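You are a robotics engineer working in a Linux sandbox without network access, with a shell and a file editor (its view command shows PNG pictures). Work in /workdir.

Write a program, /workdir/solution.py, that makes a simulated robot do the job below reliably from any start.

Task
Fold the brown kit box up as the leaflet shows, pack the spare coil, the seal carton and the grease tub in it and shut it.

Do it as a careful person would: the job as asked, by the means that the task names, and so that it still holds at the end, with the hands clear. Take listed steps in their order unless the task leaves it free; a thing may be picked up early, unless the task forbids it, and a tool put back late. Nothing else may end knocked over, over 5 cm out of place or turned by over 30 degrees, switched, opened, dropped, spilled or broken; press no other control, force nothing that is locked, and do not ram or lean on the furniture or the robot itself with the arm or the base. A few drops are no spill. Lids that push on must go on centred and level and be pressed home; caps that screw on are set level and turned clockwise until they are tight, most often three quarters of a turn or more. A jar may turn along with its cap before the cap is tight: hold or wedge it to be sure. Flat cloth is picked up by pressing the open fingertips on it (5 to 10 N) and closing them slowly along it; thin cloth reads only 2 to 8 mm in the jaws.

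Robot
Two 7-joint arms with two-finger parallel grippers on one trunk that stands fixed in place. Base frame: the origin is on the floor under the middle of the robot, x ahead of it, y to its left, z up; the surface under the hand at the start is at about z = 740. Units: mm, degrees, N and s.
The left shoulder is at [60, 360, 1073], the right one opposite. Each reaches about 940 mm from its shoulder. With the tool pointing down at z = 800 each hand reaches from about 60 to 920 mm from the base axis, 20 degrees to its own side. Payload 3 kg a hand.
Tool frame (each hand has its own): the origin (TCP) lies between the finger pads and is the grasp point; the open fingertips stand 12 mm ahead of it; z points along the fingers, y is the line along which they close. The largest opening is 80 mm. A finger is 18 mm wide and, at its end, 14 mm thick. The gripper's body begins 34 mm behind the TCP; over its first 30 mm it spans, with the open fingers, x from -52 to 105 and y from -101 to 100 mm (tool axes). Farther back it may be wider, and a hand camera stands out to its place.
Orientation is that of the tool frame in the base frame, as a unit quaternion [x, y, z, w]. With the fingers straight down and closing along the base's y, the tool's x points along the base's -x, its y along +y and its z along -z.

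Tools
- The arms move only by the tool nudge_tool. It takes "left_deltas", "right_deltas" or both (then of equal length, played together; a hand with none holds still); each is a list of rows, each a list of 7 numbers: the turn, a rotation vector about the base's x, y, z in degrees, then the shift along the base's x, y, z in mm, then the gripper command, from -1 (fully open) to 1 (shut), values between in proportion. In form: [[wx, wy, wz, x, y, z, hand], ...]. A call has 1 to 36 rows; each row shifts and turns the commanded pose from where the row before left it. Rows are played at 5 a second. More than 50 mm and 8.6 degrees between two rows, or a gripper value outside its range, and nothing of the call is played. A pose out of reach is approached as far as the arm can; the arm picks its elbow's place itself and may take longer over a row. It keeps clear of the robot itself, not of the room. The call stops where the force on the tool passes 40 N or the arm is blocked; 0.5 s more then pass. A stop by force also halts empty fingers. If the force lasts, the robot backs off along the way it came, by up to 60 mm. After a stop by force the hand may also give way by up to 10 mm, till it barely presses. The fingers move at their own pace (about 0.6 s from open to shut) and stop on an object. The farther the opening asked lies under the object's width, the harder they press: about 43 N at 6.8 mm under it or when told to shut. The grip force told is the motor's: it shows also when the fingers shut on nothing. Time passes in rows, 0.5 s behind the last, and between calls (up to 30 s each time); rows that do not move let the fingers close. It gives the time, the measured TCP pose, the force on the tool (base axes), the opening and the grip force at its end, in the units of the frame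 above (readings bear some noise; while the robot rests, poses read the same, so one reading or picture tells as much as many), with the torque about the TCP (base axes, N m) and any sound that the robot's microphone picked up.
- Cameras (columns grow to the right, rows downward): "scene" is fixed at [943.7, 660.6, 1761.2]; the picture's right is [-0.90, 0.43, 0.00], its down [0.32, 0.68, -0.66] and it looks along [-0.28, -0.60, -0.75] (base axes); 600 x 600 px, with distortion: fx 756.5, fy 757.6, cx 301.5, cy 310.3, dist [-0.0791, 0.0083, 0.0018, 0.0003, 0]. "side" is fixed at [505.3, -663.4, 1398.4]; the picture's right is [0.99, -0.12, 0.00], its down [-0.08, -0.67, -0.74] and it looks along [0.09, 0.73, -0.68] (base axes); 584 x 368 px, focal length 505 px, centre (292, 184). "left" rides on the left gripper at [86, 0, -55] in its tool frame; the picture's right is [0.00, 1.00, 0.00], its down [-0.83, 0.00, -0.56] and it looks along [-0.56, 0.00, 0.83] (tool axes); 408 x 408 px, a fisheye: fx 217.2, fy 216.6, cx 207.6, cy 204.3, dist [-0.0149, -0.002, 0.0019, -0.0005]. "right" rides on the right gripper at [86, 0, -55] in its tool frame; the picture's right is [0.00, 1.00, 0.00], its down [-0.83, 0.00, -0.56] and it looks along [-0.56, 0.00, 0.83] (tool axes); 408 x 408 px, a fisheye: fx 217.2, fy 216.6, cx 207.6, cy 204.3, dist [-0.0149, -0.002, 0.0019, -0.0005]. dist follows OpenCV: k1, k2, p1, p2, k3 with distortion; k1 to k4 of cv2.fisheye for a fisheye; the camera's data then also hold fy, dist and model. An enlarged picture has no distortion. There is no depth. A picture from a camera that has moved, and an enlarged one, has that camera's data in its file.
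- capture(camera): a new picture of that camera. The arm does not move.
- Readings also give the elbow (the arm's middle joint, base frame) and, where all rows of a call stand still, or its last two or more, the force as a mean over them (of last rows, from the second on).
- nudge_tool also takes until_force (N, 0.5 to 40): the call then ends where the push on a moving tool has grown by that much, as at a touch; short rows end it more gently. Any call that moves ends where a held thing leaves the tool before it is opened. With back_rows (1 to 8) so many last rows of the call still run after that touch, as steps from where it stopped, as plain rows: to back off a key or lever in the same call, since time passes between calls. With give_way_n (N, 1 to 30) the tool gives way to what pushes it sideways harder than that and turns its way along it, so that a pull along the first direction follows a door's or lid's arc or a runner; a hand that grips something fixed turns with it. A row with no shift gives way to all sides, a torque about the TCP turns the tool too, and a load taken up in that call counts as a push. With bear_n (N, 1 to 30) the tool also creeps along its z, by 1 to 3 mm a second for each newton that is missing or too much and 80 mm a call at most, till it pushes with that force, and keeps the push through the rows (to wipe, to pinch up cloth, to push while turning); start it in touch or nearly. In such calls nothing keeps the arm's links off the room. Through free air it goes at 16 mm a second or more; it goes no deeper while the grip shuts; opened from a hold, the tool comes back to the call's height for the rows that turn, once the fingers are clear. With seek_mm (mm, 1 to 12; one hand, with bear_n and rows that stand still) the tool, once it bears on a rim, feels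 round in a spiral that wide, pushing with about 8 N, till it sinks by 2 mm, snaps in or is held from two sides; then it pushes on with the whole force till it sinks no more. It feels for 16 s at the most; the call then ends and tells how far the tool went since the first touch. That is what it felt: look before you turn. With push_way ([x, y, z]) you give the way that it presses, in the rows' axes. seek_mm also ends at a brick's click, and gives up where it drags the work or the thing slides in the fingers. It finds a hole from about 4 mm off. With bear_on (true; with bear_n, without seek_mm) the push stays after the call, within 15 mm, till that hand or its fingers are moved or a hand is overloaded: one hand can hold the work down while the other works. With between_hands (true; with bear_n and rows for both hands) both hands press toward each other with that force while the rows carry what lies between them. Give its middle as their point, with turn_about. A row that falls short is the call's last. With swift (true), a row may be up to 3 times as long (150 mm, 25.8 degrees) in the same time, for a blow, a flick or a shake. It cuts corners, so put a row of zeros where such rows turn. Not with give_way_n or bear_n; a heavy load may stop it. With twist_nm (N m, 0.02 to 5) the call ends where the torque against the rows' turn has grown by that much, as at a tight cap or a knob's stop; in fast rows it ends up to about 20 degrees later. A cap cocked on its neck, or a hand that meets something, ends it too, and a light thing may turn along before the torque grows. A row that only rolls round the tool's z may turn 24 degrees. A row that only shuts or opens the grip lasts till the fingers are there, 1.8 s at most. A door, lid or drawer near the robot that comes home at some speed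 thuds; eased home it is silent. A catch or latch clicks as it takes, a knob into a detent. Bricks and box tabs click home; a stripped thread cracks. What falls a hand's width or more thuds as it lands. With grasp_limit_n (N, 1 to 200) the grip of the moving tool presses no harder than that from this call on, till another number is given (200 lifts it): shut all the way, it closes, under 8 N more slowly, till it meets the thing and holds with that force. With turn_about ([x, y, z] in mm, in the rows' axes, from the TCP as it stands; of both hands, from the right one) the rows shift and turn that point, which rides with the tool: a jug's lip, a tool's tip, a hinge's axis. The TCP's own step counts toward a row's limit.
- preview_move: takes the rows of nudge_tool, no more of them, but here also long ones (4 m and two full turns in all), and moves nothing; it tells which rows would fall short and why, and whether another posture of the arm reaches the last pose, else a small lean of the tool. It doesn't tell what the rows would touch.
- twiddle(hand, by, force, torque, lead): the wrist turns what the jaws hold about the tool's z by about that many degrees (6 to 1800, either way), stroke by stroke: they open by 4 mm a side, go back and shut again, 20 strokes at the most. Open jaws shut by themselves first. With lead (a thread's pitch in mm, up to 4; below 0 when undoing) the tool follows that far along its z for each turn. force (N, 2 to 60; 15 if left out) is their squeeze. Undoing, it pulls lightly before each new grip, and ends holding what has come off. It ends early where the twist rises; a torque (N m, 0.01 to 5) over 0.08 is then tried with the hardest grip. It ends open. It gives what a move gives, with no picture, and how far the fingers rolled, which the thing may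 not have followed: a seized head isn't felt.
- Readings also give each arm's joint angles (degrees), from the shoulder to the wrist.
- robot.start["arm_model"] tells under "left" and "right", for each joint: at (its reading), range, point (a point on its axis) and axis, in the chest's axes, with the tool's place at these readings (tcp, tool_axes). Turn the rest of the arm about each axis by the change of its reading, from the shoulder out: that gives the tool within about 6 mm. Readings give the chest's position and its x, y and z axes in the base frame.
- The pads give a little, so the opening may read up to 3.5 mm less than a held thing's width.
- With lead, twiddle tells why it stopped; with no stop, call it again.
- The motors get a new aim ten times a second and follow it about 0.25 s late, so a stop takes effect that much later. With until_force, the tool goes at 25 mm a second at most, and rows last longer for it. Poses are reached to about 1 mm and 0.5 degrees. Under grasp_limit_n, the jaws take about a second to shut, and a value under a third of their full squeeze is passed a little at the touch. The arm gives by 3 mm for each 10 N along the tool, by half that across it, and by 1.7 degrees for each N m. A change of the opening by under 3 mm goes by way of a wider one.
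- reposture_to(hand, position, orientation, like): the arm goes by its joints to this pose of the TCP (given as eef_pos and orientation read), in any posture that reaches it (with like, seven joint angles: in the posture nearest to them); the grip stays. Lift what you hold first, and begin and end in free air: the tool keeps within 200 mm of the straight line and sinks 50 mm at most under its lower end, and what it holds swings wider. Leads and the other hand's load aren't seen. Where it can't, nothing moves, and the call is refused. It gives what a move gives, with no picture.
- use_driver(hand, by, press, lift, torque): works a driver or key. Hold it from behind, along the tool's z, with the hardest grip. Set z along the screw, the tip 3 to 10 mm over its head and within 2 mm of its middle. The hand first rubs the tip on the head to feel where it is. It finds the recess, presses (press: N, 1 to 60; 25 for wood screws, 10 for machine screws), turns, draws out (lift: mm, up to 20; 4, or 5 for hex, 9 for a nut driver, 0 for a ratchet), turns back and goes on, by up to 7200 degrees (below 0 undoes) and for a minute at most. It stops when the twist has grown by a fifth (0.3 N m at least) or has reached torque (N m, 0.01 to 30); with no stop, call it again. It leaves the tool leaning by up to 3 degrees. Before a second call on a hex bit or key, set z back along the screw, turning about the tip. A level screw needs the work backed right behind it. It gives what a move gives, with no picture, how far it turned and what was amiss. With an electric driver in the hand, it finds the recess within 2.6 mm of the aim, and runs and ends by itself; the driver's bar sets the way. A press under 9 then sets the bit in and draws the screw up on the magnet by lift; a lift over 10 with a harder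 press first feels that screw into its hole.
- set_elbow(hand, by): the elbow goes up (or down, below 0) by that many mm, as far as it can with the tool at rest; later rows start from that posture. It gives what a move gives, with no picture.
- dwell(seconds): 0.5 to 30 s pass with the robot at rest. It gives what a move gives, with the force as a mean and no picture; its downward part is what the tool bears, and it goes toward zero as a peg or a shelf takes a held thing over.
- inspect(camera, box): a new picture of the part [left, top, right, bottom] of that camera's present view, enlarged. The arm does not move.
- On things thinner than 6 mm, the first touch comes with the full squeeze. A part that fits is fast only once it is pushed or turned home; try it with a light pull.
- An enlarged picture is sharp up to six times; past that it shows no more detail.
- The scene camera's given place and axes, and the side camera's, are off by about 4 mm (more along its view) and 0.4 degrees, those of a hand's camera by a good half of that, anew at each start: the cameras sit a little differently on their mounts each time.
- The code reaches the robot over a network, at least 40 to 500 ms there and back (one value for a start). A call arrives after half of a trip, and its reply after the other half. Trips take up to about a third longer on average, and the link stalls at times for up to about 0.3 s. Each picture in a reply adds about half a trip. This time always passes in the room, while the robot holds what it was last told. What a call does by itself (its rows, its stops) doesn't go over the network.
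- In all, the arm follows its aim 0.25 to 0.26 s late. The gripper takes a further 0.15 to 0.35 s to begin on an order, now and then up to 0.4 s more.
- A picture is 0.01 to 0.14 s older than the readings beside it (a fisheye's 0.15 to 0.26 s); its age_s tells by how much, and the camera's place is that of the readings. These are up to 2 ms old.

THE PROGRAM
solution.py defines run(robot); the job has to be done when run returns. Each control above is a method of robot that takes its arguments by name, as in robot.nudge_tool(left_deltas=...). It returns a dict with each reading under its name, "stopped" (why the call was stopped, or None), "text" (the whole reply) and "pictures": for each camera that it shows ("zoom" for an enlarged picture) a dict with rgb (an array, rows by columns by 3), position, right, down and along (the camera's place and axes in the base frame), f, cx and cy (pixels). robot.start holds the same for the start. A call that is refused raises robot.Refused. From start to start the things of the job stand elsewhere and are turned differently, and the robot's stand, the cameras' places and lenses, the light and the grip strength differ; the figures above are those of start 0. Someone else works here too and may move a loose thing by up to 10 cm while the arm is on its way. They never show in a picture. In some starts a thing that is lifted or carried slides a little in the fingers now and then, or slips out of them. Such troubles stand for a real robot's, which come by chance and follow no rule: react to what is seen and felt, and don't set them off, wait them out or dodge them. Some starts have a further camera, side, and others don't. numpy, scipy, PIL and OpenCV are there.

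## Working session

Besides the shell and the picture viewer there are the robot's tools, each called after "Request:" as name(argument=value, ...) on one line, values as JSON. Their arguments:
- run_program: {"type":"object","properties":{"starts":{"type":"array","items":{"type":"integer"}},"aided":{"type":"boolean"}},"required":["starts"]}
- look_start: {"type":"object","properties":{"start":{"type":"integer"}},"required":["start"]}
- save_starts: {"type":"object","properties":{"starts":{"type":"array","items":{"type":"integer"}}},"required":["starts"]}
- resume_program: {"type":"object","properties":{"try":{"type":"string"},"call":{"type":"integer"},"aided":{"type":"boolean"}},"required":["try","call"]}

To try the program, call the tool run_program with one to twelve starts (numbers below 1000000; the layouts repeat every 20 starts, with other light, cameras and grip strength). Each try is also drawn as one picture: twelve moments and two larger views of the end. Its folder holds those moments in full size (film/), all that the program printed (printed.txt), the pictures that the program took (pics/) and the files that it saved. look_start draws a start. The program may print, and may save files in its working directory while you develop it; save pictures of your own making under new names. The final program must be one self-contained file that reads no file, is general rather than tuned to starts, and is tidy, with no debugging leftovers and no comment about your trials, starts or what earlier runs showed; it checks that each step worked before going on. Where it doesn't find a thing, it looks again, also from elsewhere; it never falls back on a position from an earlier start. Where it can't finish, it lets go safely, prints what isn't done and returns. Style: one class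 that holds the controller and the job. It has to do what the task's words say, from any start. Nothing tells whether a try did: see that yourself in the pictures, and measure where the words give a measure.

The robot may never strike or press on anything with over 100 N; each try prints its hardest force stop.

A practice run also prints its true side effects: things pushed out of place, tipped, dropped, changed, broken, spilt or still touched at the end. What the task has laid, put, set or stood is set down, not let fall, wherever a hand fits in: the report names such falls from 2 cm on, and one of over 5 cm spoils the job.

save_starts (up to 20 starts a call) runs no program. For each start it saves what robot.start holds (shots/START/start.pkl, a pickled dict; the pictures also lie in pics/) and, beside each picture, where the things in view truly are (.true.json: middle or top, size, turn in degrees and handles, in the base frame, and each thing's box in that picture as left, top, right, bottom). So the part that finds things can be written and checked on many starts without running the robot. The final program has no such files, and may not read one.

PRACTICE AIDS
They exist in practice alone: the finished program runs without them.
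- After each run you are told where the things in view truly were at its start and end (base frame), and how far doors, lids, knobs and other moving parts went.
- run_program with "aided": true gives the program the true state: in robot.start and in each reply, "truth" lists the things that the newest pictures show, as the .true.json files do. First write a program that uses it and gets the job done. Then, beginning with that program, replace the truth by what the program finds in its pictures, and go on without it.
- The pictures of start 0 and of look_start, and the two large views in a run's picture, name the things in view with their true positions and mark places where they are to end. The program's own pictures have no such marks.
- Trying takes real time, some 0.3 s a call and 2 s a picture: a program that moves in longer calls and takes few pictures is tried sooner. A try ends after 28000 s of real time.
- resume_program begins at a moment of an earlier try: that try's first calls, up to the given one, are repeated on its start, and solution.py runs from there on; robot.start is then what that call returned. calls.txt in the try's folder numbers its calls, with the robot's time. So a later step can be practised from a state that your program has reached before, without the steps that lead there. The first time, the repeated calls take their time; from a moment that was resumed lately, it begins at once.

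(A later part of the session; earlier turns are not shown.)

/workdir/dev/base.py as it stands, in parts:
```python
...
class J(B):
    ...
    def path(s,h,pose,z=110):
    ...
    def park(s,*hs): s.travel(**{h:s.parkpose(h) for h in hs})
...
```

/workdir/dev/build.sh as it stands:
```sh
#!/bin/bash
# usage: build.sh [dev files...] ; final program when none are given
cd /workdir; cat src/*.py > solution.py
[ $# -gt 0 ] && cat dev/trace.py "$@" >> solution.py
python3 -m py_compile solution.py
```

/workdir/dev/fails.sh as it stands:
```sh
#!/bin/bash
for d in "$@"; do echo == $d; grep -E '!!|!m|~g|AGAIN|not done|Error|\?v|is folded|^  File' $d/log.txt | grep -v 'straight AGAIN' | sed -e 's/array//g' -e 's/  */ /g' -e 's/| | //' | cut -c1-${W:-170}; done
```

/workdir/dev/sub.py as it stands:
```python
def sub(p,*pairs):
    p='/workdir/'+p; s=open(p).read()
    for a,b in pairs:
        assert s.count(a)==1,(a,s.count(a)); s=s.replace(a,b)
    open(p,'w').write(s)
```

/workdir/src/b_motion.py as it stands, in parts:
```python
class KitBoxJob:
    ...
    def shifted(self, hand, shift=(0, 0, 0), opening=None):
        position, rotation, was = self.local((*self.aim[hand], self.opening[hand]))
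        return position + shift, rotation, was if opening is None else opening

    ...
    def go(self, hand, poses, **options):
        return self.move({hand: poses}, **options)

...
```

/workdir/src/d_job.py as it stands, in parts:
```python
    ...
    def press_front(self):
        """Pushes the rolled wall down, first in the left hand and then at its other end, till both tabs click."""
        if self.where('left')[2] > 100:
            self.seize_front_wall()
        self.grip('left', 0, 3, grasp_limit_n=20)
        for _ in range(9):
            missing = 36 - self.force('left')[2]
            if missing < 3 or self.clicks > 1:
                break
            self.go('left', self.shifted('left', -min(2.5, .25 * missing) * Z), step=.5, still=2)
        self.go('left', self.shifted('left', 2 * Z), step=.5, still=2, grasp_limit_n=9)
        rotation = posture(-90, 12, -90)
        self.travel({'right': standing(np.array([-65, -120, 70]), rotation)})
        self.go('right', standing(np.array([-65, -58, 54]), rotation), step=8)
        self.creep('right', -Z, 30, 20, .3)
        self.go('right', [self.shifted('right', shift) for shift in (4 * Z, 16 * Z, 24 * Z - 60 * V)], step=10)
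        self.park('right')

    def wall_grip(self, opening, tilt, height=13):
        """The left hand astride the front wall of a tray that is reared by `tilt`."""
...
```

Request:
run_program(starts=[1032,1012,1035,1015,1033,1010,1013,1014], aided=true)

```text
start 1032: the program ran to its end; ended at 694 s after 657 calls; force stops 0; side effects: none; picture: runs/070_start1032/film.png
truly, at the start (base frame, mm): brown kit box middle [478.0, 80.0, 741.0], turned -84.0 degrees; spare coil middle [373.0, 263.0, 754.0], turned -15.0 degrees; brown kit box inside top [480.0, 80.0, 743.0], turned -84.0 degrees; seal carton middle [573.0, 278.0, 753.0], turned -39.0 degrees; grease tub middle [412.0, -257.0, 754.0], turned -128.0 degrees; sprue bush middle [528.0, 357.0, 761.0], turned -90.0 degrees; lifting eye middle [588.0, 357.0, 773.0], turned -90.0 degrees; guide pillar middle [528.0, 417.0, 761.0], turned -90.0 degrees; return spring middle [588.0, 417.0, 769.0], turned -90.0 degrees; locating ring middle [438.0, 352.0, 745.0], turned 90.0 degrees; brown kit box right back ear middle [578.0, -13.0, 741.0], turned to 0.0 degrees (shut 90.0, open 0.0); pin holder middle [558.0, 417.0, 754.0], turned -90.0 degrees; core insert middle [438.0, 415.0, 751.0], turned -90.0 degrees; brown kit box right lid wing middle [665.0, 6.0, 741.0], turned to 0.0 degrees (shut 90.0, open 0.0); guide pillar middle [528.0, 477.0, 761.0], turned -90.0 degrees; brown kit box left back ear middle [557.0, 192.0, 741.0], turned to 0.0 degrees (shut 90.0, open 0.0)
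truly, at the end (base frame, mm): brown kit box middle [446.0, -32.0, 741.0], turned -80.0 degrees; spare coil middle [373.0, 263.0, 754.0], turned -15.0 degrees; brown kit box inside top [447.0, -32.0, 743.0], turned -80.0 degrees; seal carton middle [573.0, 278.0, 753.0], turned -39.0 degrees; grease tub middle [412.0, -257.0, 754.0], turned -128.0 degrees; brown kit box right side middle [460.0, -112.0, 763.0], turned to 90.0 degrees (shut 90.0, open 0.0); brown kit box left side middle [431.0, 48.0, 763.0], turned to 89.9 degrees (shut 90.0, open 0.0); brown kit box left back ear middle [502.0, 36.0, 763.0], turned to 85.2 degrees (shut 90.0, open 0.0); brown kit box right back ear middle [523.0, -76.0, 763.0], turned to 85.0 degrees (shut 90.0, open 0.0); brown kit box right front ear middle [390.0, -97.0, 763.0], turned to 89.5 degrees (shut 90.0, open 0.0); brown kit box wall top middle [381.0, -44.0, 785.0], turned to 84.4 degrees (shut 90.0, open 0.0); brown kit box left lid wing middle [605.0, 91.0, 742.0], turned to 0.3 degrees (shut 90.0, open 0.0); brown kit box left front ear middle [371.0, 10.0, 763.0], turned to 89.5 degrees (shut 90.0, open 0.0); brown kit box inner wall middle [384.0, -43.0, 764.0], turned to 94.6 degrees (shut 90.0, open 0.0); brown kit box front wall middle [377.0, -44.0, 763.0], turned to 89.3 degrees (shut 90.0, open 0.0); brown kit box back wall middle [535.0, -16.0, 741.0], turned to -0.0 degrees (shut 90.0, open 0.0)
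truly, parts that move: brown kit box right back ear turns from 90 (shut) to 0 (open) degrees: 0 at the start, -65.2 to 150.1 on the way, 85 at the end; brown kit box right lid wing turns from 90 (shut) to 0 (open) degrees: 0 at the start, 0 to 0.3 on the way, 0.2 at the end; brown kit box left back ear turns from 90 (shut) to 0 (open) degrees: 0 at the start, -54.7 to 151.5 on the way, 85.2 at the end; brown kit box left side turns from 90 (shut) to 0 (open) degrees: 0 at the start, 0 to 153.3 on the way, 89.9 at the end; brown kit box left front ear turns from 90 (shut) to 0 (open) degrees: -0 at the start, -54.7 to 147.8 on the way, 89.5 at the end; brown kit box back wall turns from 90 (shut) to 0 (open) degrees: -0 at the start, -1.9 to 1.4 on the way, -0 at the end; brown kit box front wall turns from 90 (shut) to 0 (open) degrees: -0 at the start, -0.1 to 90.7 on the way, 89.3 at the end; brown kit box left lid wing turns from 90 (shut) to 0 (open) degrees: 0 at the start, 0 to 0.4 on the way, 0.3 at the end

start 1012: the program ran to its end; ended at 764 s after 682 calls; force stops 0; side effects: none; picture: runs/070_start1012/film.png
truly, at the start (base frame, mm): brown kit box middle [478.0, 80.0, 741.0], turned -84.0 degrees; spare coil middle [373.0, 263.0, 754.0], turned -15.0 degrees; brown kit box inside top [480.0, 80.0, 743.0], turned -84.0 degrees; seal carton middle [573.0, 278.0, 753.0], turned -40.0 degrees; grease tub middle [412.0, -257.0, 754.0], turned -128.0 degrees; sprue bush middle [528.0, 357.0, 761.0], turned -90.0 degrees; lifting eye middle [588.0, 357.0, 773.0], turned -90.0 degrees; guide pillar middle [528.0, 417.0, 761.0], turned -90.0 degrees; brown kit box right back ear middle [578.0, -13.0, 741.0], turned to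 0.0 degrees (shut 90.0, open 0.0); brown kit box right side middle [488.0, -23.0, 741.0], turned to 0.0 degrees (shut 90.0, open 0.0); locating ring middle [438.0, 352.0, 745.0], turned 90.0 degrees; return spring middle [588.0, 417.0, 769.0], turned -90.0 degrees; core insert middle [438.0, 415.0, 751.0], turned -90.0 degrees; pin holder middle [558.0, 417.0, 754.0], turned -90.0 degrees; guide pillar middle [528.0, 477.0, 761.0], turned -90.0 degrees; brown kit box right lid wing middle [665.0, 6.0, 741.0], turned to 0.0 degrees (shut 90.0, open 0.0)
truly, at the end (base frame, mm): brown kit box middle [442.0, -9.0, 742.0], turned -87.0 degrees; spare coil middle [373.0, 263.0, 754.0], turned -15.0 degrees; brown kit box inside top [444.0, -9.0, 743.0], turned -87.0 degrees; seal carton middle [573.0, 278.0, 753.0], turned -40.0 degrees; grease tub middle [412.0, -257.0, 754.0], turned -128.0 degrees; brown kit box right side middle [446.0, -90.0, 763.0], turned to 90.1 degrees (shut 90.0, open 0.0); brown kit box left side middle [438.0, 72.0, 763.0], turned to 90.8 degrees (shut 90.0, open 0.0); brown kit box left back ear middle [508.0, 51.0, 763.0], turned to 82.9 degrees (shut 90.0, open 0.0); brown kit box right back ear middle [513.0, -63.0, 763.0], turned to 84.6 degrees (shut 90.0, open 0.0); brown kit box right front ear middle [379.0, -66.0, 763.0], turned to 89.6 degrees (shut 90.0, open 0.0); brown kit box left front ear middle [374.0, 42.0, 763.0], turned to 89.6 degrees (shut 90.0, open 0.0); brown kit box wall top middle [376.0, -12.0, 785.0], turned to 80.6 degrees (shut 90.0, open 0.0); brown kit box left lid wing middle [616.0, 93.0, 742.0], turned to 0.3 degrees (shut 90.0, open 0.0); brown kit box right lid wing middle [625.0, -93.0, 742.0], turned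 to 0.3 degrees (shut 90.0, open 0.0); brown kit box inner wall middle [380.0, -12.0, 764.0], turned to 98.3 degrees (shut 90.0, open 0.0); sprue bush middle [528.0, 357.0, 761.0], turned -90.0 degrees
truly, parts that move: brown kit box right back ear turns from 90 (shut) to 0 (open) degrees: 0 at the start, -61.5 to 148.5 on the way, 84.6 at the end; brown kit box right side turns from 90 (shut) to 0 (open) degrees: 0 at the start, 0 to 155.4 on the way, 90.1 at the end; brown kit box right lid wing turns from 90 (shut) to 0 (open) degrees: 0 at the start, 0 to 0.3 on the way, 0.3 at the end; brown kit box left side turns from 90 (shut) to 0 (open) degrees: 0 at the start, -0.1 to 156.2 on the way, 90.8 at the end; brown kit box left back ear turns from 90 (shut) to 0 (open) degrees: 0 at the start, -64.1 to 146.1 on the way, 82.9 at the end; brown kit box left front ear turns from 90 (shut) to 0 (open) degrees: -0 at the start, -64 to 153.6 on the way, 89.6 at the end; brown kit box back wall turns from 90 (shut) to 0 (open) degrees: -0 at the start, -2.4 to 1.4 on the way, -0 at the end; brown kit box front wall turns from 90 (shut) to 0 (open) degrees: -0 at the start, -0.2 to 90.6 on the way, 89.4 at the end

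start 1035: the program ran to its end; ended at 876 s after 705 calls; force stops 0; side effects: none; picture: runs/070_start1035/film.png
truly, at the start (base frame, mm): brown kit box middle [464.0, -97.0, 741.0], turned -78.0 degrees; spare coil middle [431.0, 193.0, 754.0], turned 3.0 degrees; brown kit box inside top [466.0, -96.0, 743.0], turned -78.0 degrees; seal carton middle [602.0, 189.0, 753.0], turned 127.0 degrees; grease tub middle [601.0, -243.0, 754.0], turned 30.0 degrees; lifting eye middle [638.0, 307.0, 773.0], turned -90.0 degrees; sprue bush middle [578.0, 307.0, 761.0], turned -90.0 degrees; return spring middle [638.0, 367.0, 769.0], turned -90.0 degrees; guide pillar middle [578.0, 367.0, 761.0], turned -90.0 degrees; pin holder middle [608.0, 367.0, 754.0], turned -90.0 degrees; return spring middle [638.0, 427.0, 769.0], turned -90.0 degrees; guide pillar middle [578.0, 427.0, 761.0], turned -90.0 degrees; locating ring middle [488.0, 302.0, 745.0], turned 90.0 degrees; brown kit box right back ear middle [573.0, -178.0, 741.0], turned to 0.0 degrees (shut 90.0, open 0.0); core insert middle [488.0, 365.0, 751.0], turned -90.0 degrees; brown kit box right lid wing middle [658.0, -150.0, 741.0], turned to 0.0 degrees (shut 90.0, open 0.0)
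truly, at the end (base frame, mm): brown kit box middle [448.0, -8.0, 742.0], turned -89.0 degrees; spare coil middle [430.0, 207.0, 754.0], turned -178.0 degrees; brown kit box inside top [449.0, -8.0, 743.0], turned -89.0 degrees; seal carton middle [572.0, 216.0, 753.0], turned -90.0 degrees; grease tub middle [601.0, -243.0, 754.0], turned 30.0 degrees; brown kit box right side middle [449.0, -90.0, 763.0], turned to 89.9 degrees (shut 90.0, open 0.0); brown kit box left side middle [446.0, 73.0, 763.0], turned to 90.3 degrees (shut 90.0, open 0.0); brown kit box left back ear middle [514.0, 50.0, 763.0], turned to 86.7 degrees (shut 90.0, open 0.0); brown kit box right back ear middle [516.0, -64.0, 763.0], turned to 85.4 degrees (shut 90.0, open 0.0); brown kit box right front ear middle [382.0, -64.0, 763.0], turned to 89.5 degrees (shut 90.0, open 0.0); brown kit box left front ear middle [381.0, 45.0, 763.0], turned to 89.6 degrees (shut 90.0, open 0.0); locating ring middle [488.0, 302.0, 745.0], turned 90.0 degrees; sprue bush middle [578.0, 307.0, 761.0], turned -90.0 degrees; brown kit box wall top middle [381.0, -9.0, 785.0], turned to 88.4 degrees (shut 90.0, open 0.0); brown kit box left lid wing middle [625.0, 87.0, 742.0], turned to 0.3 degrees (shut 90.0, open 0.0); brown kit box right lid wing middle [628.0, -99.0, 742.0], turned to 0.2 degrees (shut 90.0, open 0.0)
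truly, parts that move: brown kit box right back ear turns from 90 (shut) to 0 (open) degrees: 0 at the start, -51.1 to 149.8 on the way, 85.4 at the end; brown kit box right lid wing turns from 90 (shut) to 0 (open) degrees: 0 at the start, 0 to 0.3 on the way, 0.2 at the end; brown kit box right side turns from 90 (shut) to 0 (open) degrees: 0 at the start, 0 to 152.3 on the way, 89.9 at the end; brown kit box right front ear turns from 90 (shut) to 0 (open) degrees: -0 at the start, -51.2 to 148.1 on the way, 89.5 at the end; brown kit box front wall turns from 90 (shut) to 0 (open) degrees: -0 at the start, -0.1 to 90.7 on the way, 89.3 at the end; brown kit box back wall turns from 90 (shut) to 0 (open) degrees: -0 at the start, -2.8 to 0.8 on the way, -0.1 at the end; brown kit box wall top turns from 90 (shut) to 0 (open) degrees: -0 at the start, -1.7 to 98 on the way, 88.4 at the end; brown kit box inner wall turns from 90 (shut) to 0 (open) degrees: -0 at the start, -2.5 to 109 on the way, 90.7 at the end

start 1015: the program ran to its end; ended at 864 s after 670 calls; force stops 1, the hardest at 40 N; side effects: none; picture: runs/070_start1015/film.png
truly, at the start (base frame, mm): brown kit box middle [464.0, -97.0, 741.0], turned -78.0 degrees; spare coil middle [431.0, 193.0, 754.0], turned 3.0 degrees; brown kit box inside top [466.0, -96.0, 743.0], turned -78.0 degrees; seal carton middle [602.0, 189.0, 753.0], turned 127.0 degrees; grease tub middle [601.0, -243.0, 754.0], turned 30.0 degrees; brown kit box right back ear middle [573.0, -178.0, 741.0], turned to 0.0 degrees (shut 90.0, open 0.0); brown kit box right side middle [485.0, -197.0, 741.0], turned to 0.0 degrees (shut 90.0, open 0.0); sprue bush middle [578.0, 307.0, 761.0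], turned -90.0 degrees; lifting eye middle [638.0, 307.0, 773.0], turned -90.0 degrees; brown kit box right lid wing middle [658.0, -150.0, 741.0], turned to 0.0 degrees (shut 90.0, open 0.0); brown kit box back wall middle [553.0, -78.0, 741.0], turned to -0.0 degrees (shut 90.0, open 0.0); locating ring middle [488.0, 302.0, 745.0], turned 90.0 degrees; brown kit box right front ear middle [395.0, -217.0, 741.0], turned to -0.0 degrees (shut 90.0, open 0.0); guide pillar middle [578.0, 367.0, 761.0], turned -90.0 degrees; brown kit box lid middle [636.0, -60.0, 741.0], turned to -0.0 degrees (shut 90.0, open 0.0); return spring middle [638.0, 367.0, 769.0], turned -90.0 degrees
truly, at the end (base frame, mm): brown kit box middle [457.0, 26.0, 741.0], turned -81.0 degrees; spare coil middle [431.0, 193.0, 754.0], turned 3.0 degrees; brown kit box inside top [459.0, 26.0, 743.0], turned -81.0 degrees; seal carton middle [596.0, 214.0, 753.0], turned -90.0 degrees; grease tub middle [601.0, -243.0, 754.0], turned 30.0 degrees; brown kit box right side middle [470.0, -55.0, 763.0], turned to 90.0 degrees (shut 90.0, open 0.0); brown kit box left side middle [445.0, 106.0, 763.0], turned to 90.0 degrees (shut 90.0, open 0.0); brown kit box left back ear middle [514.0, 92.0, 763.0], turned to 87.6 degrees (shut 90.0, open 0.0); brown kit box right back ear middle [532.0, -20.0, 763.0], turned to 87.6 degrees (shut 90.0, open 0.0); locating ring middle [488.0, 302.0, 745.0], turned 90.0 degrees; sprue bush middle [578.0, 307.0, 761.0], turned -90.0 degrees; brown kit box right front ear middle [401.0, -38.0, 763.0], turned to 89.5 degrees (shut 90.0, open 0.0); lifting eye middle [638.0, 307.0, 773.0], turned -90.0 degrees; brown kit box wall top middle [392.0, 15.0, 785.0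], turned to 86.6 degrees (shut 90.0, open 0.0); brown kit box left lid wing middle [620.0, 146.0, 742.0], turned to 0.3 degrees (shut 90.0, open 0.0); brown kit box left front ear middle [384.0, 69.0, 763.0], turned to 89.5 degrees (shut 90.0, open 0.0)
truly, parts that move: brown kit box right back ear turns from 90 (shut) to 0 (open) degrees: 0 at the start, -59.3 to 152.9 on the way, 87.6 at the end; brown kit box right side turns from 90 (shut) to 0 (open) degrees: 0 at the start, 0 to 154.7 on the way, 90 at the end; brown kit box right lid wing turns from 90 (shut) to 0 (open) degrees: 0 at the start, 0 to 0.3 on the way, 0.3 at the end; brown kit box back wall turns from 90 (shut) to 0 (open) degrees: -0 at the start, -2.8 to 0.7 on the way, 0 at the end; brown kit box right front ear turns from 90 (shut) to 0 (open) degrees: -0 at the start, -59.3 to 150.4 on the way, 89.5 at the end; brown kit box lid turns from 90 (shut) to 0 (open) degrees: -0 at the start, -0.1 to 1 on the way, -0 at the end; brown kit box front wall turns from 90 (shut) to 0 (open) degrees: -0 at the start, -0.1 to 90.6 on the way, 89.3 at the end; brown kit box wall top turns from 90 (shut) to 0 (open) degrees: -0 at the start, -0.3 to 97.8 on the way, 86.6 at the end

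start 1033: the program ran to its end; ended at 729 s after 626 calls; force stops 0; side effects: none; picture: runs/070_start1033/film.png
truly, at the start (base frame, mm): brown kit box middle [588.0, -136.0, 741.0], turned -88.0 degrees; spare coil middle [616.0, 134.0, 754.0], turned 9.0 degrees; brown kit box inside top [590.0, -136.0, 743.0], turned -88.0 degrees; seal carton middle [493.0, 162.0, 753.0], turned 170.0 degrees; grease tub middle [653.0, -320.0, 754.0], turned -125.0 degrees; sprue bush middle [678.0, 257.0, 761.0], turned -90.0 degrees; locating ring middle [588.0, 252.0, 745.0], turned 90.0 degrees; lifting eye middle [738.0, 257.0, 773.0], turned -90.0 degrees; core insert middle [588.0, 315.0, 751.0], turned -90.0 degrees; guide pillar middle [678.0, 317.0, 761.0], turned -90.0 degrees; spacer block middle [493.0, 307.0, 757.0], turned -90.0 degrees; brown kit box right front ear middle [499.0, -242.0, 741.0], turned to -0.0 degrees (shut 90.0, open 0.0); return spring middle [738.0, 317.0, 769.0], turned -90.0 degrees; pin holder middle [708.0, 317.0, 754.0], turned -90.0 degrees; brown kit box left side middle [585.0, -32.0, 741.0], turned to 0.0 degrees (shut 90.0, open 0.0); brown kit box left back ear middle [675.0, -30.0, 741.0], turned to 0.0 degrees (shut 90.0, open 0.0)
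truly, at the end (base frame, mm): brown kit box middle [561.0, -27.0, 742.0], turned -97.0 degrees; spare coil middle [609.0, 149.0, 754.0], turned -180.0 degrees; brown kit box inside top [562.0, -27.0, 743.0], turned -97.0 degrees; seal carton middle [493.0, 162.0, 753.0], turned 170.0 degrees; grease tub middle [653.0, -320.0, 754.0], turned -125.0 degrees; brown kit box left side middle [571.0, 54.0, 763.0], turned to 90.1 degrees (shut 90.0, open 0.0); brown kit box right side middle [551.0, -108.0, 763.0], turned to 90.1 degrees (shut 90.0, open 0.0); brown kit box right back ear middle [621.0, -92.0, 763.0], turned to 85.8 degrees (shut 90.0, open 0.0); brown kit box left back ear middle [635.0, 21.0, 763.0], turned to 83.5 degrees (shut 90.0, open 0.0); sprue bush middle [678.0, 257.0, 761.0], turned -90.0 degrees; locating ring middle [588.0, 252.0, 745.0], turned 90.0 degrees; brown kit box left front ear middle [502.0, 35.0, 763.0], turned to 89.5 degrees (shut 90.0, open 0.0); brown kit box right front ear middle [488.0, -73.0, 763.0], turned to 89.5 degrees (shut 90.0, open 0.0); brown kit box right lid wing middle [727.0, -141.0, 742.0], turned to 0.3 degrees (shut 90.0, open 0.0); brown kit box wall top middle [495.0, -19.0, 785.0], turned to 86.3 degrees (shut 90.0, open 0.0); lifting eye middle [738.0, 257.0, 773.0], turned -90.0 degrees
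truly, parts that move: brown kit box right front ear turns from 90 (shut) to 0 (open) degrees: -0 at the start, -58.4 to 148 on the way, 89.5 at the end; brown kit box left side turns from 90 (shut) to 0 (open) degrees: 0 at the start, 0 to 153.3 on the way, 90.1 at the end; brown kit box left back ear turns from 90 (shut) to 0 (open) degrees: 0 at the start, -54.5 to 149 on the way, 83.5 at the end; brown kit box wall top turns from 90 (shut) to 0 (open) degrees: -0 at the start, -0.3 to 97.8 on the way, 86.3 at the end; brown kit box front wall turns from 90 (shut) to 0 (open) degrees: -0 at the start, -0.1 to 90.6 on the way, 89.3 at the end; brown kit box inner wall turns from 90 (shut) to 0 (open) degrees: 0 at the start, -1.5 to 108.7 on the way, 92.7 at the end; brown kit box right side turns from 90 (shut) to 0 (open) degrees: 0 at the start, 0 to 154.4 on the way, 90.1 at the end; brown kit box left front ear turns from 90 (shut) to 0 (open) degrees: -0 at the start, -54.5 to 149.6 on the way, 89.5 at the end

start 1010: the program ran to its end; ended at 799 s after 617 calls; force stops 0; side effects: none; picture: runs/070_start1010/film.png
truly, at the start (base frame, mm): brown kit box middle [515.0, -59.0, 741.0], turned -95.0 degrees; spare coil middle [565.0, 165.0, 754.0], turned -142.0 degrees; brown kit box inside top [517.0, -59.0, 743.0], turned -95.0 degrees; seal carton middle [715.0, 163.0, 753.0], turned 172.0 degrees; grease tub middle [574.0, -288.0, 754.0], turned 76.0 degrees; sprue bush middle [628.0, 307.0, 761.0], turned -90.0 degrees; lifting eye middle [688.0, 307.0, 773.0], turned -90.0 degrees; guide pillar middle [628.0, 367.0, 761.0], turned -90.0 degrees; return spring middle [688.0, 367.0, 769.0], turned -90.0 degrees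; pin holder middle [658.0, 367.0, 754.0], turned -90.0 degrees; locating ring middle [538.0, 302.0, 745.0], turned 90.0 degrees; core insert middle [538.0, 365.0, 751.0], turned -90.0 degrees; guide pillar middle [628.0, 427.0, 761.0], turned -90.0 degrees; return spring middle [688.0, 427.0, 769.0], turned -90.0 degrees; core insert middle [538.0, 427.0, 751.0], turned -90.0 degrees; spacer block middle [443.0, 357.0, 757.0], turned -90.0 degrees
truly, at the end (base frame, mm): brown kit box middle [504.0, -5.0, 742.0], turned -89.0 degrees; spare coil middle [563.0, 199.0, 754.0], turned -55.0 degrees; brown kit box inside top [505.0, -5.0, 743.0], turned -89.0 degrees; seal carton middle [697.0, 211.0, 753.0], turned 179.0 degrees; grease tub middle [574.0, -288.0, 754.0], turned 76.0 degrees; brown kit box right side middle [506.0, -87.0, 763.0], turned to 90.0 degrees (shut 90.0, open 0.0); brown kit box left side middle [502.0, 76.0, 763.0], turned to 90.1 degrees (shut 90.0, open 0.0); brown kit box left back ear middle [572.0, 54.0, 763.0], turned to 79.8 degrees (shut 90.0, open 0.0); brown kit box right back ear middle [573.0, -61.0, 763.0], turned to 85.2 degrees (shut 90.0, open 0.0); brown kit box right front ear middle [439.0, -61.0, 763.0], turned to 89.5 degrees (shut 90.0, open 0.0); brown kit box left front ear middle [437.0, 48.0, 763.0], turned to 89.5 degrees (shut 90.0, open 0.0); locating ring middle [538.0, 302.0, 745.0], turned 90.0 degrees; sprue bush middle [628.0, 307.0, 761.0], turned -90.0 degrees; brown kit box wall top middle [438.0, -7.0, 785.0], turned to 85.9 degrees (shut 90.0, open 0.0); brown kit box left lid wing middle [680.0, 92.0, 742.0], turned to 0.3 degrees (shut 90.0, open 0.0); brown kit box right lid wing middle [685.0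, -94.0, 742.0], turned to 0.3 degrees (shut 90.0, open 0.0)
truly, parts that move: brown kit box right side turns from 90 (shut) to 0 (open) degrees: 0 at the start, 0 to 154.8 on the way, 90 at the end; brown kit box right front ear turns from 90 (shut) to 0 (open) degrees: -0 at the start, -59.8 to 149.7 on the way, 89.5 at the end; brown kit box right back ear turns from 90 (shut) to 0 (open) degrees: 0 at the start, -59.7 to 149.8 on the way, 85.2 at the end; brown kit box left front ear turns from 90 (shut) to 0 (open) degrees: -0 at the start, -62.8 to 148.4 on the way, 89.5 at the end; brown kit box left side turns from 90 (shut) to 0 (open) degrees: 0 at the start, 0 to 155.8 on the way, 90.1 at the end; brown kit box front wall turns from 90 (shut) to 0 (open) degrees: -0 at the start, -0.1 to 90.6 on the way, 89.3 at the end; brown kit box wall top turns from 90 (shut) to 0 (open) degrees: -0 at the start, -0.7 to 97.8 on the way, 85.9 at the end; brown kit box left back ear turns from 90 (shut) to 0 (open) degrees: 0 at the start, -62.8 to 149.4 on the way, 79.8 at the end

start 1013: the program ran to its end; ended at 723 s after 591 calls; force stops 0; side effects: none; picture: runs/070_start1013/film.png
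truly, at the start (base frame, mm): brown kit box middle [588.0, -136.0, 741.0], turned -88.0 degrees; spare coil middle [616.0, 134.0, 754.0], turned 9.0 degrees; brown kit box inside top [590.0, -136.0, 743.0], turned -88.0 degrees; seal carton middle [493.0, 162.0, 753.0], turned 170.0 degrees; grease tub middle [653.0, -320.0, 754.0], turned -125.0 degrees; sprue bush middle [678.0, 257.0, 761.0], turned -90.0 degrees; locating ring middle [588.0, 252.0, 745.0], turned 90.0 degrees; brown kit box right front ear middle [499.0, -242.0, 741.0], turned to -0.0 degrees (shut 90.0, open 0.0); lifting eye middle [738.0, 257.0, 773.0], turned -90.0 degrees; brown kit box right side middle [592.0, -239.0, 741.0], turned to 0.0 degrees (shut 90.0, open 0.0); core insert middle [588.0, 315.0, 751.0], turned -90.0 degrees; guide pillar middle [678.0, 317.0, 761.0], turned -90.0 degrees; spacer block middle [493.0, 307.0, 757.0], turned -90.0 degrees; return spring middle [738.0, 317.0, 769.0], turned -90.0 degrees; brown kit box front wall middle [498.0, -139.0, 741.0], turned to -0.0 degrees (shut 90.0, open 0.0); pin holder middle [708.0, 317.0, 754.0], turned -90.0 degrees
truly, at the end (base frame, mm): brown kit box middle [551.0, -57.0, 742.0], turned -89.0 degrees; spare coil middle [614.0, 146.0, 754.0], turned -180.0 degrees; brown kit box inside top [553.0, -57.0, 743.0], turned -89.0 degrees; seal carton middle [493.0, 162.0, 753.0], turned 170.0 degrees; grease tub middle [653.0, -320.0, 754.0], turned -125.0 degrees; brown kit box right side middle [552.0, -139.0, 763.0], turned to 90.0 degrees (shut 90.0, open 0.0); brown kit box left side middle [551.0, 24.0, 763.0], turned to 90.0 degrees (shut 90.0, open 0.0); brown kit box right back ear middle [619.0, -114.0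, 763.0], turned to 86.6 degrees (shut 90.0, open 0.0); brown kit box left back ear middle [619.0, 1.0, 763.0], turned to 84.7 degrees (shut 90.0, open 0.0); brown kit box right front ear middle [486.0, -112.0, 763.0], turned to 89.5 degrees (shut 90.0, open 0.0); brown kit box left front ear middle [485.0, -3.0, 763.0], turned to 89.5 degrees (shut 90.0, open 0.0); locating ring middle [588.0, 252.0, 745.0], turned 90.0 degrees; sprue bush middle [678.0, 257.0, 761.0], turned -90.0 degrees; brown kit box wall top middle [485.0, -58.0, 785.0], turned to 83.9 degrees (shut 90.0, open 0.0); brown kit box left lid wing middle [729.0, 38.0, 742.0], turned to 0.3 degrees (shut 90.0, open 0.0); brown kit box right lid wing middle [731.0, -148.0, 742.0], turned to 0.3 degrees (shut 90.0, open 0.0)
truly, parts that move: brown kit box right front ear turns from 90 (shut) to 0 (open) degrees: -0 at the start, -63.5 to 147.5 on the way, 89.5 at the end; brown kit box right side turns from 90 (shut) to 0 (open) degrees: 0 at the start, 0 to 156.5 on the way, 90 at the end; brown kit box front wall turns from 90 (shut) to 0 (open) degrees: -0 at the start, -0.1 to 90.7 on the way, 89.3 at the end; brown kit box wall top turns from 90 (shut) to 0 (open) degrees: -0 at the start, -0.9 to 97.8 on the way, 83.9 at the end; brown kit box inner wall turns from 90 (shut) to 0 (open) degrees: 0 at the start, -0.5 to 108.9 on the way, 95.1 at the end; brown kit box left front ear turns from 90 (shut) to 0 (open) degrees: -0 at the start, -57.8 to 145.4 on the way, 89.5 at the end; brown kit box right back ear turns from 90 (shut) to 0 (open) degrees: 0 at the start, -65.1 to 152 on the way, 86.6 at the end; brown kit box left back ear turns from 90 (shut) to 0 (open) degrees: 0 at the start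, -57.8 to 151.2 on the way, 84.7 at the end

start 1014: the program ran to its end; ended at 822 s after 751 calls; force stops 0; side effects: none; picture: runs/070_start1014/film.png
truly, at the start (base frame, mm): brown kit box middle [589.0, 61.0, 741.0], turned -110.0 degrees; spare coil middle [456.0, 232.0, 754.0], turned -113.0 degrees; brown kit box inside top [591.0, 60.0, 743.0], turned -110.0 degrees; seal carton middle [533.0, 322.0, 753.0], turned -36.0 degrees; grease tub middle [526.0, -262.0, 754.0], turned 34.0 degrees; brown kit box right back ear middle [638.0, -67.0, 741.0], turned to 0.0 degrees (shut 90.0, open 0.0); brown kit box right lid wing middle [724.0, -89.0, 741.0], turned to 0.0 degrees (shut 90.0, open 0.0); brown kit box left front ear middle [538.0, 189.0, 741.0], turned to -0.0 degrees (shut 90.0, open 0.0); locating ring middle [538.0, 402.0, 745.0], turned 90.0 degrees; brown kit box right side middle [553.0, -36.0, 741.0], turned to 0.0 degrees (shut 90.0, open 0.0); spacer block middle [443.0, 457.0, 757.0], turned -90.0 degrees; brown kit box inner wall middle [458.0, 109.0, 741.0], turned to 0.0 degrees (shut 90.0, open 0.0); sprue bush middle [628.0, 407.0, 761.0], turned -90.0 degrees; brown kit box wall top middle [481.0, 101.0, 741.0], turned to -0.0 degrees (shut 90.0, open 0.0); brown kit box back wall middle [674.0, 29.0, 741.0], turned to -0.0 degrees (shut 90.0, open 0.0); brown kit box front wall middle [504.0, 92.0, 741.0], turned to -0.0 degrees (shut 90.0, open 0.0)
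truly, at the end (base frame, mm): brown kit box middle [510.0, -33.0, 742.0], turned -97.0 degrees; spare coil middle [445.0, 262.0, 754.0], turned 0.0 degrees; brown kit box inside top [512.0, -33.0, 743.0], turned -97.0 degrees; seal carton middle [533.0, 322.0, 753.0], turned -36.0 degrees; grease tub middle [526.0, -262.0, 754.0], turned 34.0 degrees; brown kit box left side middle [520.0, 48.0, 763.0], turned to 88.9 degrees (shut 90.0, open 0.0); brown kit box right side middle [501.0, -114.0, 763.0], turned to 90.0 degrees (shut 90.0, open 0.0); brown kit box right back ear middle [570.0, -97.0, 763.0], turned to 86.4 degrees (shut 90.0, open 0.0); brown kit box left back ear middle [584.0, 16.0, 763.0], turned to 85.4 degrees (shut 90.0, open 0.0); brown kit box left front ear middle [451.0, 29.0, 764.0], turned to 89.5 degrees (shut 90.0, open 0.0); brown kit box right front ear middle [438.0, -79.0, 763.0], turned to 89.5 degrees (shut 90.0, open 0.0); brown kit box wall top middle [444.0, -25.0, 785.0], turned to 83.7 degrees (shut 90.0, open 0.0); brown kit box right lid wing middle [677.0, -146.0, 742.0], turned to 0.2 degrees (shut 90.0, open 0.0); brown kit box inner wall middle [448.0, -26.0, 764.0], turned to 95.3 degrees (shut 90.0, open 0.0); brown kit box front wall middle [441.0, -25.0, 763.0], turned to 89.3 degrees (shut 90.0, open 0.0); brown kit box back wall middle [600.0, -43.0, 742.0], turned to -0.1 degrees (shut 90.0, open 0.0)
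truly, parts that move: brown kit box right back ear turns from 90 (shut) to 0 (open) degrees: 0 at the start, -57.8 to 152.7 on the way, 86.4 at the end; brown kit box right lid wing turns from 90 (shut) to 0 (open) degrees: 0 at the start, 0 to 0.3 on the way, 0.2 at the end; brown kit box left front ear turns from 90 (shut) to 0 (open) degrees: -0 at the start, -50.5 to 149 on the way, 89.5 at the end; brown kit box right side turns from 90 (shut) to 0 (open) degrees: 0 at the start, -0.1 to 154.3 on the way, 90 at the end; brown kit box inner wall turns from 90 (shut) to 0 (open) degrees: 0 at the start, -1.5 to 106.8 on the way, 95.3 at the end; brown kit box wall top turns from 90 (shut) to 0 (open) degrees: -0 at the start, -0.5 to 97.8 on the way, 83.7 at the end; brown kit box back wall turns from 90 (shut) to 0 (open) degrees: -0 at the start, -3.3 to 1.5 on the way, -0.1 at the end; brown kit box front wall turns from 90 (shut) to 0 (open) degrees: -0 at the start, -0.1 to 90.7 on the way, 89.3 at the end
```

```bash
cd /workdir; W=190 dev/fails.sh runs/070_* | grep -v '~g' | head -70; grep -h '~g fold_ear' runs/070_*/log.txt | cut -c1-100; grep -H 'draw the blank' runs/070_*/log.txt | cut -c1-100
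```

```text
== runs/070_start1010
28 !! the spare coil has slipped out w=6.2,79.9 d-0,-0,-0 
The box is folded, packed and shut.
== runs/070_start1012
344 ## fold the left front ear AGAIN @434,-6,1 sw-1,-3 d-1,1,0 
563 ## raise the front wall AGAIN @435,-9,3 sw1,0 d-0,-0,0 
738 !m press_front:1007 out of reachow 1 (row 1: the arm would meet the other arm; short by 6.0 mm and 0.0 degrees)[ -65. -122. 91.]sw-21,-21 d3,-0,0 L0,0,9
The box is folded, packed and shut.
== runs/070_start1013
The box is folded, packed and shut.
== runs/070_start1014
559 ## raise the front wall AGAIN @501,-35,-8 sw1,0 d0,-1,1 
645 ## raise the front wall AGAIN @504,-35,-7 sw2,1 d-0,-1,-0 
The box is folded, packed and shut.
== runs/070_start1015
619 ## raise the front wall AGAIN @453,24,9 sw0,-0 d0,1,0 
850 !m release:421 stopped in row 1 (left hand): F at 40 N (the readings are from after the stop); the commanded pose is now the measured one[-65. 42. 3.]sw2,-0 d2,1,0 
The box is folded, packed and shut.
== runs/070_start1032
490 ## raise the front wall AGAIN @441,-35,10 sw1,-2 d0,0,0 
The box is folded, packed and shut.
== runs/070_start1033
559 ## raise the front wall AGAIN @557,-26,-7 sw0,2 d-0,-0,0 
The box is folded, packed and shut.
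== runs/070_start1035
646 ## raise the front wall AGAIN @444,-9,0 sw-0,0 d0,1,-0 
The box is folded, packed and shut.
runs/070_start1010/log.txt:352 ## draw the blank back @508,-53,5 sw1,1 | | d-1,-1,0 
runs/070_start1012/log.txt:237 ## draw the blank back @429,52,-12 sw1,-2 | | d-1,-1,-0 
runs/070_start1013/log.txt:290 ## draw the blank back @576,-78,-14 sw5,3 | | d-0,-1,0 
runs/070_start1035/log.txt:238 ## draw the blank back @458,-76,14 sw0,-4 | | d1,0,0 
```

```bash
cd /workdir; grep -c 'raise the front wall AGAIN' runs/06[0-9]_*/log.txt | grep -v ':0' ; grep -l 'raise the front wall' runs/06[0-9]_*/log.txt | wc -l; tail -14 runs/070_start1015/log.txt | cut -c1-150; grep -A22 -m1 '## raise the front' runs/070_start1035/log.txt | cut -c1-120
```

```text
runs/060_start376/log.txt:1
runs/060_start381/log.txt:1
runs/060_start383/log.txt:1
runs/060_start384/log.txt:1
runs/060_start389/log.txt:1
runs/060_start395/log.txt:1
runs/060_start397/log.txt:1
runs/061_start400/log.txt:1
runs/061_start411/log.txt:1
runs/061_start413/log.txt:1
runs/061_start415/log.txt:1
runs/061_start417/log.txt:1
runs/064_start425/log.txt:1
runs/064_start441/log.txt:1
runs/064_start445/log.txt:1
runs/064_start447/log.txt:3
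runs/064_start448/log.txt:1
runs/064_start449/log.txt:1
runs/064_start450/log.txt:1
runs/065_start463/log.txt:1
runs/065_start465/log.txt:1
runs/065_start474/log.txt:1
runs/065_start475/log.txt:1
runs/069_start513/log.txt:2
runs/069_start514/log.txt:1
runs/069_start515/log.txt:1
runs/069_start516/log.txt:1
runs/069_start517/log.txt:1
runs/069_start518/log.txt:1
50
782 lock_front:985 | iw=53 | d2,1,0 L1,-0,4 R-2,0,20
785 lock_front:987 | iw=43 | d-10,1,0 
793 squeeze_front:968 | iw=48 | d-11,0,0 L-1,-1,4
795 squeeze_front:969 | iw=62 | d-5,-1,0 L-0,-0,3
800 squeeze_front:970 | iw=108 wt=72 | d3,1,0 L1,1,3
812 press_front:1004 | iw=100 wt=80 | d3,0,0 L-2,5,25 heard: click, click
839 press_front:1009 | iw=96 wt=84 | d3,0,0 L2,-0,3 R-2,-3,20
845 press_front:1010 | iw=93 wt=87 | d2,1,0 L-1,0,4
850 !m release:421 stopped in row 1 (left hand): F at 40 N (the readings are from after the stop); the commanded pose is now the measured one[-65.  42
reset left [ 6. -1.] -3
reset right [ 2. -0.] -3
863    v23 n2 0.99 d-0,1,-0 fw=88/89 wt=91/87 iw=90/92 lfe=82/90 rfe=93/90
The box is folded, packed and shut.
863 END | fw=89 iw=92 lbe=88 lfe=90 ls=90 rbe=88 rfe=90 rs=90 wt=87 | d-0,1,-0 
545 ## raise the front wall @442,-8,0 sw-0,-1 | | d1,-0,-0 
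588 lift_edge:793 | fw=4 | d4,-1,-0 L1,1,20 R-4,-3,0
591 lift_edge:793 | fw=8 iw=4 wt=5 | d4,-1,-0 L1,2,21 R-4,-2,1
593 lift_edge:793 | fw=12 iw=8 wt=9 | d4,-1,-0 L1,1,21 R-3,0,0
595 lift_edge:793 | fw=0 iw=-0 wt=-0 | d4,-1,-0 L1,1,20
634 ~g raise_front:925 right [99, 24, 99] [-127.  -52.   64.] sw6,2
646    v24 n2 1.00 d0,1,-0 fw=-1/1 wt=1/1 iw=1/0
646 ## raise the front wall AGAIN @444,-9,0 sw-0,0 | | d0,1,-0 
693 lift_edge:793 | fw=5 iw=2 wt=3 | d3,-0,1 L1,1,19 R-4,-1,-0
695 lift_edge:793 | fw=10 iw=6 wt=7 | d3,-0,1 L0,0,19 R-4,-0,0
698 lift_edge:793 | fw=14 wt=9 | d3,-0,1 L1,0,19 R-4,0,-0
700 lift_edge:793 | fw=22 iw=9 | d3,-0,1 L1,-1,19
702 lift_edge:793 | fw=29 | d3,-0,1 L-0,1,19
704 lift_edge:796 | fw=9 iw=-0 wt=-0 | d3,-0,1 L1,-0,19
737 raise_front:925 | fw=33 iw=14 wt=28 | d4,-0,1 L2,-0,19 R-4,-0,1
737 ~g raise_front:925 right [99, 24, 99] [-129.  -52.   66.] sw5,1
740 raise_front:927 | fw=12 iw=0 wt=11 | d4,-0,1 L2,-0,19
749    v25 n2 1.00 d1,0,-0 fw=10/12 wt=13/11 iw=1/0
749 ## lock the front wall @445,-8,1 sw-0,1 | | d1,0,-0 
757 square_sides:895 | ls=91 rs=91 | d1,0,-0 L1,4,0 R1,-4,-0
775    v26 n1 0.88 d0,1,0
790 roll_front:946 | fw=51 iw=9 wt=24 | d2,1,0 L-2,1,0 R-1,-1,19
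801 roll_front:947 | fw=89 iw=33 lfe=90 rfe=90 wt=98 | d1,1,0 L8,-1,5 R-3,-1,18
```

```bash
cd /workdir; python3 - <<'E'
import sys; sys.path.insert(0,'dev')
from sub import sub
sub('src/d_job.py',
('''24 * Z - 60 * V)], step=10)
        self.park('right')
''','''24 * Z - 60 * V)], step=10)
        self.park('right')
        self.go('left', self.shifted('left', 3 * Z), step=1, still=1)       # off the floor, before the fingers open
'''))
E
dev/build.sh dev/e7.py && echo ok
```

```text
ok
```

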